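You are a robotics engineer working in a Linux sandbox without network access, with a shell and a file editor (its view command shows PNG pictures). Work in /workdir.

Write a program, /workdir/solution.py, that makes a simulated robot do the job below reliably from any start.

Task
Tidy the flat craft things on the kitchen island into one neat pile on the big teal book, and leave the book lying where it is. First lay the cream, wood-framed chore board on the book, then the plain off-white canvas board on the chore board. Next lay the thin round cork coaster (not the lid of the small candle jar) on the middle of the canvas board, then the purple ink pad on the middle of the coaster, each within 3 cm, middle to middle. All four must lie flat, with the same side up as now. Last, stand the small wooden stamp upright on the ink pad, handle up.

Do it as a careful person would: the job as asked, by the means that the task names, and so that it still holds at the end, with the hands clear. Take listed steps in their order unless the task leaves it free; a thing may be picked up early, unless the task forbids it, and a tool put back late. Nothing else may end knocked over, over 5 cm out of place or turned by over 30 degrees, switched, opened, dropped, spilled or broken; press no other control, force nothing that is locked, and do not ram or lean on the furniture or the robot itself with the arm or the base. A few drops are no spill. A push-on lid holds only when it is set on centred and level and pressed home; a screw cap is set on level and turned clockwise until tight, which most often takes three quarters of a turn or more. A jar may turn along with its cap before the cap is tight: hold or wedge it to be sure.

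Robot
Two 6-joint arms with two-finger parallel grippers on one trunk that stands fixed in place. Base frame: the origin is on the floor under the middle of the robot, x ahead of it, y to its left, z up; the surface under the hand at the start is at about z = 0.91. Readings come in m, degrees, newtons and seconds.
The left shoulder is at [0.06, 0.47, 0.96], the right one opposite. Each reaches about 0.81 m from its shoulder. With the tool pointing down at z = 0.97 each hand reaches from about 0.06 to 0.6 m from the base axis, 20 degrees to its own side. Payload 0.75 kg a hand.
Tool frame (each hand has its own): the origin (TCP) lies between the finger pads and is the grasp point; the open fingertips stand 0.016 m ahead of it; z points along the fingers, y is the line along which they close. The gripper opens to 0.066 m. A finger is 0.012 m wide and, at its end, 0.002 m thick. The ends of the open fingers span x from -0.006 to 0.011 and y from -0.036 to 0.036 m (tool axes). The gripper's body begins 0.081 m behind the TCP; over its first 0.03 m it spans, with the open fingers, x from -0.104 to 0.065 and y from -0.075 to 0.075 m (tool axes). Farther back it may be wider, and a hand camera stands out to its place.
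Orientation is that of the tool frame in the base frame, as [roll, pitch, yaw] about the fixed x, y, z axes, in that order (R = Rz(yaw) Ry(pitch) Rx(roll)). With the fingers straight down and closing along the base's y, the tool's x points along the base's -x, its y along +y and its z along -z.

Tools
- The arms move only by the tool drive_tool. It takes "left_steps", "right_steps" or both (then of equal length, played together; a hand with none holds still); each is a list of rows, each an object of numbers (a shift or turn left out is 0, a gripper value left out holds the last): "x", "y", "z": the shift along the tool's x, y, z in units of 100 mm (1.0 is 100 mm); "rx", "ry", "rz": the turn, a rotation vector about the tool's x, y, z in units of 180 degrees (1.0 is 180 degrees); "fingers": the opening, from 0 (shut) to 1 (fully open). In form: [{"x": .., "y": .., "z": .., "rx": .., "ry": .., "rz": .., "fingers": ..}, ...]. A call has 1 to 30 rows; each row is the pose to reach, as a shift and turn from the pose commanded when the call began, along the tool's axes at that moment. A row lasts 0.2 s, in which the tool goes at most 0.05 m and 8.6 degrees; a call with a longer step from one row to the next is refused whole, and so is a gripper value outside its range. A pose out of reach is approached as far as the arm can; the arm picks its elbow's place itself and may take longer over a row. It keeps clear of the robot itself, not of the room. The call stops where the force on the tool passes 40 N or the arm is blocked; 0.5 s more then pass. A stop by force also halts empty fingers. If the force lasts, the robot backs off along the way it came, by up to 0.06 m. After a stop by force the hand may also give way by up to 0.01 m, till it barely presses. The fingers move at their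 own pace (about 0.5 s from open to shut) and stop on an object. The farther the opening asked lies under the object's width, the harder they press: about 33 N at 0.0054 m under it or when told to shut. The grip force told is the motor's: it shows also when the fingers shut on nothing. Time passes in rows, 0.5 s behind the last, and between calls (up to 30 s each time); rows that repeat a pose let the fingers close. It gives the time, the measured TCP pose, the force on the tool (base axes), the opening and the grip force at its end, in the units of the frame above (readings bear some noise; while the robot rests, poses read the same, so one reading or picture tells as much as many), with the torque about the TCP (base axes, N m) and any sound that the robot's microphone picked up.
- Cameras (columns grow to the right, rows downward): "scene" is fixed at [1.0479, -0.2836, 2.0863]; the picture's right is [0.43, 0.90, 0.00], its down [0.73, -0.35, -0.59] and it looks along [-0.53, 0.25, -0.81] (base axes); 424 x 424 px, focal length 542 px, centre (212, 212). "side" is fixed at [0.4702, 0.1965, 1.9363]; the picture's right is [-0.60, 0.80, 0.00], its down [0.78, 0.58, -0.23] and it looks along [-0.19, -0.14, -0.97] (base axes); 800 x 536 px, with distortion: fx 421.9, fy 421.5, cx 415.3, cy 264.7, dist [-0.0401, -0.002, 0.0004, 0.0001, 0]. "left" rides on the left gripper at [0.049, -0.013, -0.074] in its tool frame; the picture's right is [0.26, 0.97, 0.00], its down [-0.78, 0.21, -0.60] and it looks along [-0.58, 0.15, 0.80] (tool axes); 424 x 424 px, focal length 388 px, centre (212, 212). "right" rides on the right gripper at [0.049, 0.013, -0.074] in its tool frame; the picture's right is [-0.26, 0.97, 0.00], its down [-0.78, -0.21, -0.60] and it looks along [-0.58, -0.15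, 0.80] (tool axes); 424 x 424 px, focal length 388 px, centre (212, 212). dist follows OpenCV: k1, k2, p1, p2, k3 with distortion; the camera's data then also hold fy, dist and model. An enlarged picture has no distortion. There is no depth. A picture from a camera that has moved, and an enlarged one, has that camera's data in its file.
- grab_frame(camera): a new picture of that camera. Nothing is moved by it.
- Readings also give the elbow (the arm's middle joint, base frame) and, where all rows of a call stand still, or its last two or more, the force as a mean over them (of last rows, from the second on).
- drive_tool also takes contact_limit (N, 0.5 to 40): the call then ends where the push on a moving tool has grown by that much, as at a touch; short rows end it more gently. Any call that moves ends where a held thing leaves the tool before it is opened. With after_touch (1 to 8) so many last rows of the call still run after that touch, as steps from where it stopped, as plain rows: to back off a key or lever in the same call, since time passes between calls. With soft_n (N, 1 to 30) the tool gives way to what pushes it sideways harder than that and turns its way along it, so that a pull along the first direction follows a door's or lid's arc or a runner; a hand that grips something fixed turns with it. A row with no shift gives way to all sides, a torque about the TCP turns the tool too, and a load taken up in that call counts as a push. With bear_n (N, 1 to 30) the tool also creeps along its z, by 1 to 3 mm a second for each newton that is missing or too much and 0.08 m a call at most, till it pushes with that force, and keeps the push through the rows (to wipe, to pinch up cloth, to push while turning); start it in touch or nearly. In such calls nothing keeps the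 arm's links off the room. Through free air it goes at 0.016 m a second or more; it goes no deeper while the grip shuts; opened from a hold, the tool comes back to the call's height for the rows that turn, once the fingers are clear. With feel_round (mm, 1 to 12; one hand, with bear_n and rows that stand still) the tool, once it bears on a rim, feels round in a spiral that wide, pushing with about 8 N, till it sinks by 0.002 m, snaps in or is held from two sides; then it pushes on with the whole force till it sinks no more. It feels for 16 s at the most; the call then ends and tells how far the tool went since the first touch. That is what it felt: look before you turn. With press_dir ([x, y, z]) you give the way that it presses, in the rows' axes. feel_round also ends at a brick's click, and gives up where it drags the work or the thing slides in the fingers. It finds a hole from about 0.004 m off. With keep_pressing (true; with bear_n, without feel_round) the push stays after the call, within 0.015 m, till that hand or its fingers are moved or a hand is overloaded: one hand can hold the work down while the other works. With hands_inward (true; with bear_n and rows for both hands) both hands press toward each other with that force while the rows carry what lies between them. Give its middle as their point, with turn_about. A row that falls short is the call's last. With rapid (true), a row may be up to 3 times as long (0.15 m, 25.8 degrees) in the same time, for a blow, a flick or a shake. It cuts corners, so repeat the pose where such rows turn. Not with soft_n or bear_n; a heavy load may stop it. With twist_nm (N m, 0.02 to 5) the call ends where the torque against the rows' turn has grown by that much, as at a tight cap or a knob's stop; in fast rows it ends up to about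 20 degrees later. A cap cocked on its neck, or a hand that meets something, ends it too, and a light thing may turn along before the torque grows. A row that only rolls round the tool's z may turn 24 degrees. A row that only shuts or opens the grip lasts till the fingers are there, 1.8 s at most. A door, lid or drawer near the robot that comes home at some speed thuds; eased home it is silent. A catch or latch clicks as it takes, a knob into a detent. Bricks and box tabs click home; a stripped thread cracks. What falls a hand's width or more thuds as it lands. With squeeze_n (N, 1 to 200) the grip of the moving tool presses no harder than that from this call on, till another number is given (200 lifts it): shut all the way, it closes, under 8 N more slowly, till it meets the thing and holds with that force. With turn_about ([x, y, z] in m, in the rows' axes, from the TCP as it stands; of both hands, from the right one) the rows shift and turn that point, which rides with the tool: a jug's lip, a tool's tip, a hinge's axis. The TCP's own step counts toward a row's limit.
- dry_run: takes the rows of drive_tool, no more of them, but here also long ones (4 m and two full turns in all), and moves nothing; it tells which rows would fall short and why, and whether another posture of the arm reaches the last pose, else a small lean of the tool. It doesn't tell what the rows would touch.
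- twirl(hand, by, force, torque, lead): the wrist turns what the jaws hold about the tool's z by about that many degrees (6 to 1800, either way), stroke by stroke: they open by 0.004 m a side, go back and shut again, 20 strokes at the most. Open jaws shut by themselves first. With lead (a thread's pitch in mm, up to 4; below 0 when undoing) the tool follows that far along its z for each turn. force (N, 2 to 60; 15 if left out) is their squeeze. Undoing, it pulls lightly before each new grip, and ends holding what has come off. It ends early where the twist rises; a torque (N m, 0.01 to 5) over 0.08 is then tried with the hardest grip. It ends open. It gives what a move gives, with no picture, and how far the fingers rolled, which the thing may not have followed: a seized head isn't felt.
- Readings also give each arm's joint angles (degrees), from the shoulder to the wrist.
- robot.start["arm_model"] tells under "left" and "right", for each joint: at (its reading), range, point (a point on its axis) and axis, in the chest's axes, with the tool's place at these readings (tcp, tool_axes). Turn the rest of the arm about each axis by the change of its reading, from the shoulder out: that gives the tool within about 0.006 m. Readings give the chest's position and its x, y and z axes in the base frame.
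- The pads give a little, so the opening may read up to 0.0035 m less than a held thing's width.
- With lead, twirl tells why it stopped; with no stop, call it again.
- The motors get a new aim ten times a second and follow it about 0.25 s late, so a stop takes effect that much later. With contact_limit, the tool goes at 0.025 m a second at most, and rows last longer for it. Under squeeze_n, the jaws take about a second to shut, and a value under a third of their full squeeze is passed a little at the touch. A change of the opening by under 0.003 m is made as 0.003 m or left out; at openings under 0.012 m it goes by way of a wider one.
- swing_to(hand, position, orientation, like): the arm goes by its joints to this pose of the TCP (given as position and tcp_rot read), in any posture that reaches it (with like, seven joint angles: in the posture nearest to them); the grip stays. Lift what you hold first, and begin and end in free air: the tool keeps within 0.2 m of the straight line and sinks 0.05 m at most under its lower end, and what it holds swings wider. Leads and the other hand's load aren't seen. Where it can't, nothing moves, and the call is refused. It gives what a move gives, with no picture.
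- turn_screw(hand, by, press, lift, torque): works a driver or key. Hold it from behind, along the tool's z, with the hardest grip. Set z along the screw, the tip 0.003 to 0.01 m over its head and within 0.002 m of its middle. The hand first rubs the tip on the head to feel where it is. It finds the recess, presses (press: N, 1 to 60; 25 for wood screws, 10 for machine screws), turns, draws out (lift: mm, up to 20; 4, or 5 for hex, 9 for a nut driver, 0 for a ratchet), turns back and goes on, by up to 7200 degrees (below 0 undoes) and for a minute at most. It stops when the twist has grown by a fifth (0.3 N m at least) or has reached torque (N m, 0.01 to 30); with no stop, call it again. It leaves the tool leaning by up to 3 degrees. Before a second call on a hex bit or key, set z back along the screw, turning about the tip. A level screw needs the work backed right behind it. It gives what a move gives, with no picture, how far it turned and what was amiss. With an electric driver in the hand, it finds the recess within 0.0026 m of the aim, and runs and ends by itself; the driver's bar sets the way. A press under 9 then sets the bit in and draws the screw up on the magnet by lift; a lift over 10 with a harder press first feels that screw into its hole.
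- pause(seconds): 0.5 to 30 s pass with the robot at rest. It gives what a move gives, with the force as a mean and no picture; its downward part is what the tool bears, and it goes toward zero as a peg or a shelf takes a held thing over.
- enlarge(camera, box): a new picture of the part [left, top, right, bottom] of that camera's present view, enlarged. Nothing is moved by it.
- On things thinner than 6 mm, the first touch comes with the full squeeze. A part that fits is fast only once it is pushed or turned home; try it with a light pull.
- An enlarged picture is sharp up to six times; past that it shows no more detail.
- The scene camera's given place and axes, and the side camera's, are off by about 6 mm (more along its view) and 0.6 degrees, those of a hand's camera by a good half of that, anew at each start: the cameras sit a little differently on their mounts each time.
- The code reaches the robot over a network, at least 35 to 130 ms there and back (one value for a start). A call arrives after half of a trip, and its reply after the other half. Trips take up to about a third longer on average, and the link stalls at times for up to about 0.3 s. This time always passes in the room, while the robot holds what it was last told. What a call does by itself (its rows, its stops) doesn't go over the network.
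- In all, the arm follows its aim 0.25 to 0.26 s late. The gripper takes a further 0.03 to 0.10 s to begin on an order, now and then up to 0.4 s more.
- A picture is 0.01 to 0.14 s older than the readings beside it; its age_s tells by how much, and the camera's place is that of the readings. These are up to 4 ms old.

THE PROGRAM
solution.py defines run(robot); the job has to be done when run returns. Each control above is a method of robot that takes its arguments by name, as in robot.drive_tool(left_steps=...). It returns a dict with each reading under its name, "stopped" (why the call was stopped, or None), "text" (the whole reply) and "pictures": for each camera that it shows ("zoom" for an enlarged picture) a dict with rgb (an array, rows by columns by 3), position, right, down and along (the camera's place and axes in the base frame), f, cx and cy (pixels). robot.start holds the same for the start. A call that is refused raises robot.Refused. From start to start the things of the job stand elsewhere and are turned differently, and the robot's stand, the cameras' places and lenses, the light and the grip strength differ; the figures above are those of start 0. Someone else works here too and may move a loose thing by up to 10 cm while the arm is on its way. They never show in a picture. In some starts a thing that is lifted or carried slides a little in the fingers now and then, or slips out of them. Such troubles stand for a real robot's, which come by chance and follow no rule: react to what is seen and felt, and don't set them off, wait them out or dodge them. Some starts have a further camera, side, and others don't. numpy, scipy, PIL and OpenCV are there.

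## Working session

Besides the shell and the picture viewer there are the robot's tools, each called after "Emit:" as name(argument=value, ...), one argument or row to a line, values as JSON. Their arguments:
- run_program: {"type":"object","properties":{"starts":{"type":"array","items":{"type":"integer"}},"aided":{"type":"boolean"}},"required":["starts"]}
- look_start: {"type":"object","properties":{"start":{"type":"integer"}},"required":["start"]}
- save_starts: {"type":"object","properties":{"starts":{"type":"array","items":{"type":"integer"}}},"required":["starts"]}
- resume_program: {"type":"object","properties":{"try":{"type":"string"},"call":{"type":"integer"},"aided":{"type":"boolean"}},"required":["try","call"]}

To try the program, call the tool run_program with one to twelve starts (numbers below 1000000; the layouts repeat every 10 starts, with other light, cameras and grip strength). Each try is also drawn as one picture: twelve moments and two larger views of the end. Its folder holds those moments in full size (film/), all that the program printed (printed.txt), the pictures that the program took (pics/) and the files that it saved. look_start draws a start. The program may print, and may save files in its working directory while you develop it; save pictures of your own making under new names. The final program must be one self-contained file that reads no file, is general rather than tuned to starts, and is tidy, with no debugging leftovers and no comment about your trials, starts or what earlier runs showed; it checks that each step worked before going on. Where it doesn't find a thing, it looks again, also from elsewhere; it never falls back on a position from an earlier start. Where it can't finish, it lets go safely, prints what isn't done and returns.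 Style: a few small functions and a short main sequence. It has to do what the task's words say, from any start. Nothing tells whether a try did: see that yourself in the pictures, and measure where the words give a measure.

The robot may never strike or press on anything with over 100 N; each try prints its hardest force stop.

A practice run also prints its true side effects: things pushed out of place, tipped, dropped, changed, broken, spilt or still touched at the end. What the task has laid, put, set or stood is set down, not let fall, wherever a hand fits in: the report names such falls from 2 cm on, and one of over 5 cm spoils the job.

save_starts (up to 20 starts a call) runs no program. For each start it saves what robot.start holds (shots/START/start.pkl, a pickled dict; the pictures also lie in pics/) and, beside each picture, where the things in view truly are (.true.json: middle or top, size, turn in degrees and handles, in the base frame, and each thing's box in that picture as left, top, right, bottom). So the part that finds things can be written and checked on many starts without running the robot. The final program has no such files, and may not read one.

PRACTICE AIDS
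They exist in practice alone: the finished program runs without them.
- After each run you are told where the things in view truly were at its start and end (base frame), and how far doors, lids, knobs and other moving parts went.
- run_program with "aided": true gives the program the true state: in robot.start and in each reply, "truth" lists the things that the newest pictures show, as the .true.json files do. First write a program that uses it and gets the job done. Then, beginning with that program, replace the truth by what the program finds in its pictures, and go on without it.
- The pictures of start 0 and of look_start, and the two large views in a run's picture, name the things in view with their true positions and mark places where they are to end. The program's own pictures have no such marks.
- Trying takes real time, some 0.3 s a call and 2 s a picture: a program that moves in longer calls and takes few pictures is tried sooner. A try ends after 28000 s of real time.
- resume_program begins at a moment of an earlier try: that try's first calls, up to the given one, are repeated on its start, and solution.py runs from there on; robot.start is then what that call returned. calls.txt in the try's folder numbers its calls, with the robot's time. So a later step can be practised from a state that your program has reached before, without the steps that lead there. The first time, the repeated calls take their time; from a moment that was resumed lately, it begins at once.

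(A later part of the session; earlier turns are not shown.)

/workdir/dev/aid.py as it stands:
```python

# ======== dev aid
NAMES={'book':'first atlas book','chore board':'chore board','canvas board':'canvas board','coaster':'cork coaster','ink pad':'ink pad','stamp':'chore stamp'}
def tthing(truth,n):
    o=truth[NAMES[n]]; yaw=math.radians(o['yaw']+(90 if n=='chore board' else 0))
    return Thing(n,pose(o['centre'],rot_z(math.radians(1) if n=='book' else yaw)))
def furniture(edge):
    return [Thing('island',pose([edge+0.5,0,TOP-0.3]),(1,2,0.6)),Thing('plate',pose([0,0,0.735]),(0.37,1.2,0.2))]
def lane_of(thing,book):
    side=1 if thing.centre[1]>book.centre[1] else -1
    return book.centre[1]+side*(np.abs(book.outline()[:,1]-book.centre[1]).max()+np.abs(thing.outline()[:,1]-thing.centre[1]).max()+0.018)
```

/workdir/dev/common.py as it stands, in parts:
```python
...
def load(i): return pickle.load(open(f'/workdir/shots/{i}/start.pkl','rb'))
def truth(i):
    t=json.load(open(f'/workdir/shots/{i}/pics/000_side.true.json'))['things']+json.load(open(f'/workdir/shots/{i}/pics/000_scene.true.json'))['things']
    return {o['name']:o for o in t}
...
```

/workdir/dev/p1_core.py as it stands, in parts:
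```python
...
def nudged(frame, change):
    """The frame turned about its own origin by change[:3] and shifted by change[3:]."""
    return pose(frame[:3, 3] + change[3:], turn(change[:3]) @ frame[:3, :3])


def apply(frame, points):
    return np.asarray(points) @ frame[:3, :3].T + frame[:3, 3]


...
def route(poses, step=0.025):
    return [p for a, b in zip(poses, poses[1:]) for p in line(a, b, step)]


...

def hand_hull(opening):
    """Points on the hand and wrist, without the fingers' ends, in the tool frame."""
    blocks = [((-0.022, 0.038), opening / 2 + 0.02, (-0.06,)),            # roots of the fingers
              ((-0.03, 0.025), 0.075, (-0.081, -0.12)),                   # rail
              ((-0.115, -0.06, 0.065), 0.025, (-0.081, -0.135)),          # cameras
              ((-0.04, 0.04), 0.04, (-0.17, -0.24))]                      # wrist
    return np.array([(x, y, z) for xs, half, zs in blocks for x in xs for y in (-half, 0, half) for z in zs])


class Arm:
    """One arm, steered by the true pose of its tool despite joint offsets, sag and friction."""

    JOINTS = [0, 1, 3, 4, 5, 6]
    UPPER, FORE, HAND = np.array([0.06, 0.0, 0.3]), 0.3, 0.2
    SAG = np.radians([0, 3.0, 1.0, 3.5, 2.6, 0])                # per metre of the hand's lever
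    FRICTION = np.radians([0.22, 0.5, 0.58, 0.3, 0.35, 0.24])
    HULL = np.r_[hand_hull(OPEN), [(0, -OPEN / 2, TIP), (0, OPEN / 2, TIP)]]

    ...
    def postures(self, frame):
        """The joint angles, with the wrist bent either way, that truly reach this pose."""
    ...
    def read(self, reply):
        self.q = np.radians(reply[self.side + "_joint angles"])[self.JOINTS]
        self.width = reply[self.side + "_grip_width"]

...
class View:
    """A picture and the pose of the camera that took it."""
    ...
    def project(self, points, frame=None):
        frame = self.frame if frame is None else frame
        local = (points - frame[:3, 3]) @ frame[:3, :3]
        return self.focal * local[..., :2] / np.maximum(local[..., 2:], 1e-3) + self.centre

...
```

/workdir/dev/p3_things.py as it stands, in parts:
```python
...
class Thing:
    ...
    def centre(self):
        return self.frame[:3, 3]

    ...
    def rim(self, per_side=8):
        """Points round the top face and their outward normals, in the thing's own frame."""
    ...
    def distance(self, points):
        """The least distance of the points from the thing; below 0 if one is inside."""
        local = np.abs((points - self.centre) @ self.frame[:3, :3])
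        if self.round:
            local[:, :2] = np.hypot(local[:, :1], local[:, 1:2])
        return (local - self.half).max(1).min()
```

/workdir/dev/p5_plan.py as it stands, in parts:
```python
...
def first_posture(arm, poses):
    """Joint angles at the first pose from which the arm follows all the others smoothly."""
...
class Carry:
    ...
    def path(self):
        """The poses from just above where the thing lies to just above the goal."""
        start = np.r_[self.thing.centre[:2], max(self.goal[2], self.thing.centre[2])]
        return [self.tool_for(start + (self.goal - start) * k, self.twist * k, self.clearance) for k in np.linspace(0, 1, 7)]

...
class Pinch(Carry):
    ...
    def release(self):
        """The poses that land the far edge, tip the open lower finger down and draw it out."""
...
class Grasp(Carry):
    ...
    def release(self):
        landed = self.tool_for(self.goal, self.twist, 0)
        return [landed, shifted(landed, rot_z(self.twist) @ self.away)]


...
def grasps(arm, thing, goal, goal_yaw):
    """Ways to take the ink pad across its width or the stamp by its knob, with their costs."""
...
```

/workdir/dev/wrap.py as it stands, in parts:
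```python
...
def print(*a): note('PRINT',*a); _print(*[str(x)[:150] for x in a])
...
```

```bash
cd /workdir && cat > /tmp/dbg.py <<'E'
import sys,time; sys.path.insert(0,'/workdir'); sys.path.insert(0,'/workdir/dev')
import common, solution as S, numpy as np
class Rb: pass
i=1
r=Rb(); r.start=common.load(i); tr=common.truth(i)
a=S.Arm(r,'left'); T={n:S.tthing(tr,n) for n in S.NAMES}; book=T['book']; edge=book.centre[0]-0.155
t=T['ink pad']; goal=np.r_[book.centre[:2],0.96]; obs=S.furniture(edge)+[T['book'],T['stamp']]
for cost,mk in S.grasps(a,t,goal,book.yaw):
    c=mk()
    if abs(np.degrees(c.twist)+17)>1 or np.cos(c.yaw)<0: continue
    poses=[*c.approach,*c.path(),*c.release()]
    und=c.thing.rim()[0]*[1,1,-1]; sw=np.concatenate([S.apply(f@c.held,und) for f in S.route(c.path())]); pts=np.concatenate([S.apply(f,S.hand_hull(0.03)) for f in S.route(poses)])
    print(round(np.degrees(c.dip)),c.clearance,[int(bool(a.postures(f))) for f in poses],S.first_posture(a,poses) is not None,[round(o.distance(pts),3) for o in obs],[round(o.distance(sw),3) for o in obs])
E
python3 /tmp/dbg.py
```

```text
15 0.016 [1, 1, 1, 1, 1, 1, 1, 1, 1, 1, 1] True [np.float64(-0.025), np.float64(0.105), np.float64(-0.009), np.float64(0.003)] [np.float64(0.06), np.float64(0.19), np.float64(0.032), np.float64(0.002)]
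15 0.04 [1, 1, 1, 1, 1, 1, 1, 1, 1, 1, 1] True [np.float64(-0.025), np.float64(0.105), np.float64(-0.009), np.float64(0.003)] [np.float64(0.084), np.float64(0.19), np.float64(0.056), np.float64(0.026)]
20 0.016 [1, 1, 1, 1, 1, 1, 1, 1, 1, 1, 1] True [np.float64(-0.016), np.float64(0.116), np.float64(0.0), np.float64(0.004)] [np.float64(0.06), np.float64(0.19), np.float64(0.032), np.float64(0.002)]
20 0.04 [1, 1, 1, 1, 1, 1, 1, 1, 1, 1, 1] True [np.float64(-0.016), np.float64(0.116), np.float64(0.0), np.float64(0.004)] [np.float64(0.084), np.float64(0.19), np.float64(0.056), np.float64(0.026)]
25 0.016 [1, 1, 1, 1, 1, 1, 1, 1, 1, 1, 1] True [np.float64(-0.006), np.float64(0.114), np.float64(0.01), np.float64(0.004)] [np.float64(0.06), np.float64(0.19), np.float64(0.032), np.float64(0.002)]
25 0.04 [1, 1, 1, 1, 1, 1, 1, 1, 1, 1, 1] True [np.float64(-0.006), np.float64(0.114), np.float64(0.01), np.float64(0.004)] [np.float64(0.084), np.float64(0.19), np.float64(0.056), np.float64(0.026)]
30 0.016 [1, 1, 1, 1, 1, 1, 1, 1, 1, 1, 1] True [np.float64(0.004), np.float64(0.123), np.float64(0.02), np.float64(0.003)] [np.float64(0.06), np.float64(0.19), np.float64(0.032), np.float64(0.002)]
30 0.04 [1, 1, 1, 1, 1, 1, 1, 1, 1, 1, 1] True [np.float64(0.004), np.float64(0.123), np.float64(0.02), np.float64(0.003)] [np.float64(0.084), np.float64(0.19), np.float64(0.056), np.float64(0.026)]
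35 0.016 [1, 1, 1, 1, 1, 1, 1, 1, 1, 1, 1] True [np.float64(0.013), np.float64(0.132), np.float64(0.029), np.float64(0.001)] [np.float64(0.06), np.float64(0.19), np.float64(0.032), np.float64(0.002)]
35 0.04 [1, 1, 1, 1, 1, 1, 1, 1, 1, 1, 1] True [np.float64(0.013), np.float64(0.132), np.float64(0.029), np.float64(0.001)] [np.float64(0.084), np.float64(0.19), np.float64(0.056), np.float64(0.026)]
40 0.016 [1, 1, 1, 1, 1, 1, 1, 1, 1, 1, 1] True [np.float64(0.023), np.float64(0.142), np.float64(0.039), np.float64(-0.001)] [np.float64(0.06), np.float64(0.19), np.float64(0.032), np.float64(0.002)]
40 0.04 [1, 1, 1, 1, 1, 1, 1, 1, 1, 1, 1] True [np.float64(0.023), np.float64(0.142), np.float64(0.039), np.float64(-0.001)] [np.float64(0.084), np.float64(0.19), np.float64(0.056), np.float64(0.026)]
45 0.016 [1, 1, 1, 1, 1, 1, 1, 1, 1, 1, 1] True [np.float64(0.032), np.float64(0.151), np.float64(0.048), np.float64(0.001)] [np.float64(0.06), np.float64(0.19), np.float64(0.032), np.float64(0.002)]
45 0.04 [1, 1, 1, 1, 1, 1, 1, 1, 1, 1, 1] True [np.float64(0.032), np.float64(0.151), np.float64(0.048), np.float64(0.001)] [np.float64(0.084), np.float64(0.19), np.float64(0.056), np.float64(0.026)]
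50 0.016 [1, 1, 1, 1, 1, 1, 1, 1, 1, 1, 1] True [np.float64(0.042), np.float64(0.161), np.float64(0.052), np.float64(-0.002)] [np.float64(0.06), np.float64(0.19), np.float64(0.032), np.float64(0.002)]
50 0.04 [1, 1, 1, 1, 1, 1, 1, 1, 1, 1, 1] True [np.float64(0.042), np.float64(0.161), np.float64(0.052), np.float64(-0.002)] [np.float64(0.084), np.float64(0.19), np.float64(0.056), np.float64(0.026)]
55 0.016 [1, 1, 1, 1, 1, 1, 1, 1, 1, 1, 1] True [np.float64(0.049), np.float64(0.168), np.float64(0.053), np.float64(-0.002)] [np.float64(0.06), np.float64(0.19), np.float64(0.032), np.float64(0.002)]
55 0.04 [1, 1, 1, 1, 1, 1, 1, 1, 1, 1, 1] True [np.float64(0.049), np.float64(0.168), np.float64(0.053), np.float64(-0.002)] [np.float64(0.084), np.float64(0.19), np.float64(0.056), np.float64(0.026)]
60 0.016 [1, 1, 1, 1, 1, 1, 1, 1, 1, 1, 1] True [np.float64(0.054), np.float64(0.173), np.float64(0.055), np.float64(0.0)] [np.float64(0.06), np.float64(0.19), np.float64(0.032), np.float64(0.002)]
60 0.04 [1, 1, 1, 1, 1, 1, 1, 1, 1, 1, 1] True [np.float64(0.054), np.float64(0.173), np.float64(0.055), np.float64(0.0)] [np.float64(0.084), np.float64(0.19), np.float64(0.056), np.float64(0.026)]
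65 0.016 [1, 1, 1, 1, 1, 1, 1, 1, 1, 1, 1] True [np.float64(0.059), np.float64(0.178), np.float64(0.057), np.float64(0.003)] [np.float64(0.06), np.float64(0.19), np.float64(0.032), np.float64(0.002)]
65 0.04 [1, 1, 1, 1, 1, 1, 1, 1, 1, 1, 1] True [np.float64(0.059), np.float64(0.178), np.float64(0.057), np.float64(0.003)] [np.float64(0.084), np.float64(0.19), np.float64(0.056), np.float64(0.026)]
70 0.016 [1, 1, 1, 1, 1, 1, 1, 1, 1, 1, 1] True [np.float64(0.064), np.float64(0.183), np.float64(0.06), np.float64(0.006)] [np.float64(0.06), np.float64(0.19), np.float64(0.032), np.float64(0.002)]
70 0.04 [1, 1, 0, 1, 1, 1, 1, 1, 1, 1, 1] False [np.float64(0.064), np.float64(0.183), np.float64(0.06), np.float64(0.006)] [np.float64(0.084), np.float64(0.19), np.float64(0.056), np.float64(0.026)]
75 0.016 [0, 1, 0, 1, 1, 1, 1, 1, 1, 1, 1] False [np.float64(0.068), np.float64(0.187), np.float64(0.067), np.float64(0.01)] [np.float64(0.06), np.float64(0.19), np.float64(0.032), np.float64(0.002)]
75 0.04 [0, 1, 0, 0, 1, 1, 1, 1, 1, 1, 1] False [np.float64(0.068), np.float64(0.187), np.float64(0.067), np.float64(0.01)] [np.float64(0.084), np.float64(0.19), np.float64(0.056), np.float64(0.026)]
80 0.016 [0, 0, 0, 0, 1, 1, 1, 1, 1, 1, 1] False [np.float64(0.072), np.float64(0.191), np.float64(0.074), np.float64(0.014)] [np.float64(0.06), np.float64(0.19), np.float64(0.032), np.float64(0.002)]
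80 0.04 [0, 0, 0, 0, 0, 1, 1, 1, 1, 1, 1] False [np.float64(0.072), np.float64(0.191), np.float64(0.074), np.float64(0.014)] [np.float64(0.084), np.float64(0.19), np.float64(0.056), np.float64(0.026)]
85 0.016 [0, 0, 0, 0, 0, 0, 1, 1, 0, 1, 0] False [np.float64(0.075), np.float64(0.194), np.float64(0.082), np.float64(0.017)] [np.float64(0.06), np.float64(0.19), np.float64(0.032), np.float64(0.002)]
85 0.04 [0, 0, 0, 0, 0, 0, 0, 0, 0, 1, 0] False [np.float64(0.075), np.float64(0.194), np.float64(0.082), np.float64(0.017)] [np.float64(0.084), np.float64(0.19), np.float64(0.056), np.float64(0.026)]
90 0.016 [0, 0, 0, 0, 0, 0, 0, 0, 0, 0, 0] False [np.float64(0.078), np.float64(0.197), np.float64(0.09), np.float64(0.021)] [np.float64(0.06), np.float64(0.19), np.float64(0.032), np.float64(0.002)]
90 0.04 [0, 0, 0, 0, 0, 0, 0, 0, 0, 0, 0] False [np.float64(0.078), np.float64(0.197), np.float64(0.09), np.float64(0.021)] [np.float64(0.084), np.float64(0.19), np.float64(0.056), np.float64(0.026)]
```

```bash
cd /workdir && python3 - <<'E'
s=open('dev/p1_core.py').read()
a=s.index('def hand_hull'); b=s.index('class Arm:')
new='''def hand_hull(opening):
    """Points all over the hand and wrist, but for the fingers' ends, in the tool frame."""
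    half = opening / 2
    blocks = [((-0.012, 0.02), (half, half + 0.01), (-0.02, -0.02)),          # fingers
              ((-0.018, 0.03), (half, half + 0.015), (-0.04, -0.04)),
              ((-0.022, 0.038), (half, half + 0.025), (-0.075, -0.06)),
              ((-0.03, 0.025), (0, 0.075), (-0.12, -0.081)),                  # rail
              ((-0.115, 0.065), (0, 0.025), (-0.135, -0.081)),                # cameras
              ((-0.04, 0.04), (0, 0.04), (-0.24, -0.15))]                     # wrist
    side = np.array([point for block in blocks for point in itertools.product(
        *(np.linspace(low, high, 1 + math.ceil((high - low) / 0.022)) for low, high in block))])
    return np.r_[side, side * [1, -1, 1]]


'''
open('dev/p1_core.py','w').write(s[:a]+new+s[b:])
E
cat dev/p1_core.py dev/p2_calib.py dev/p3_things.py dev/p5_plan.py dev/aid.py > solution.py
cat > /tmp/hull.py <<'E'
import sys,pickle,re; sys.path.insert(0,'/workdir')
import solution as S, numpy as np, cv2
from PIL import Image
class Rb: pass
out=[]
for run,idx in(('005_start1',(44,59,61,95)),('005_start2',None),('005_start9',None)):
    start,log=pickle.load(open(f'runs/{run}/log.pkl','rb')); r=Rb(); r.start=start
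    txt=open(f'runs/{run}/notes.txt').read(); A={}
    for s in('left','right'):
        A[s]=S.Arm(r,s); A[s].offset=np.radians(eval(re.search(s+r' (\[-?\d.*?\])',txt).group(1)))
    m=re.search(r'scene (\[.*?\]) (\[.*?\])',txt); corr=S.nudged(np.eye(4),np.r_[np.radians(eval(m.group(1))),eval(m.group(2))])
    if idx is None: idx=[int(x) for x in re.findall(r'\[(\d+)\] (?:drawn|at grasp)',txt)][:4]
    for i in idx:
        v=S.View(log[i-1][2]['pictures']['zoom'],corr); last=[l[2] for l in log[:i] if 'left_joint angles' in l[2]][-1]
        im=np.ascontiguousarray((255*(v.rgb/255)**0.55).astype(np.uint8))
        for a in A.values():
            a.read(last)
            for p in v.project(S.apply(a.tool,S.hand_hull(a.width))): cv2.circle(im,tuple(int(x) for x in p),1,(255,0,0),-1)
        out.append(im)
while len(out)%4: out.append(out[-1]*0)
Image.fromarray(np.vstack([np.hstack(out[k:k+4]) for k in range(0,len(out),4)])).save('dev/o.png')
E
python3 /tmp/hull.py
```

```text
(no output)
```

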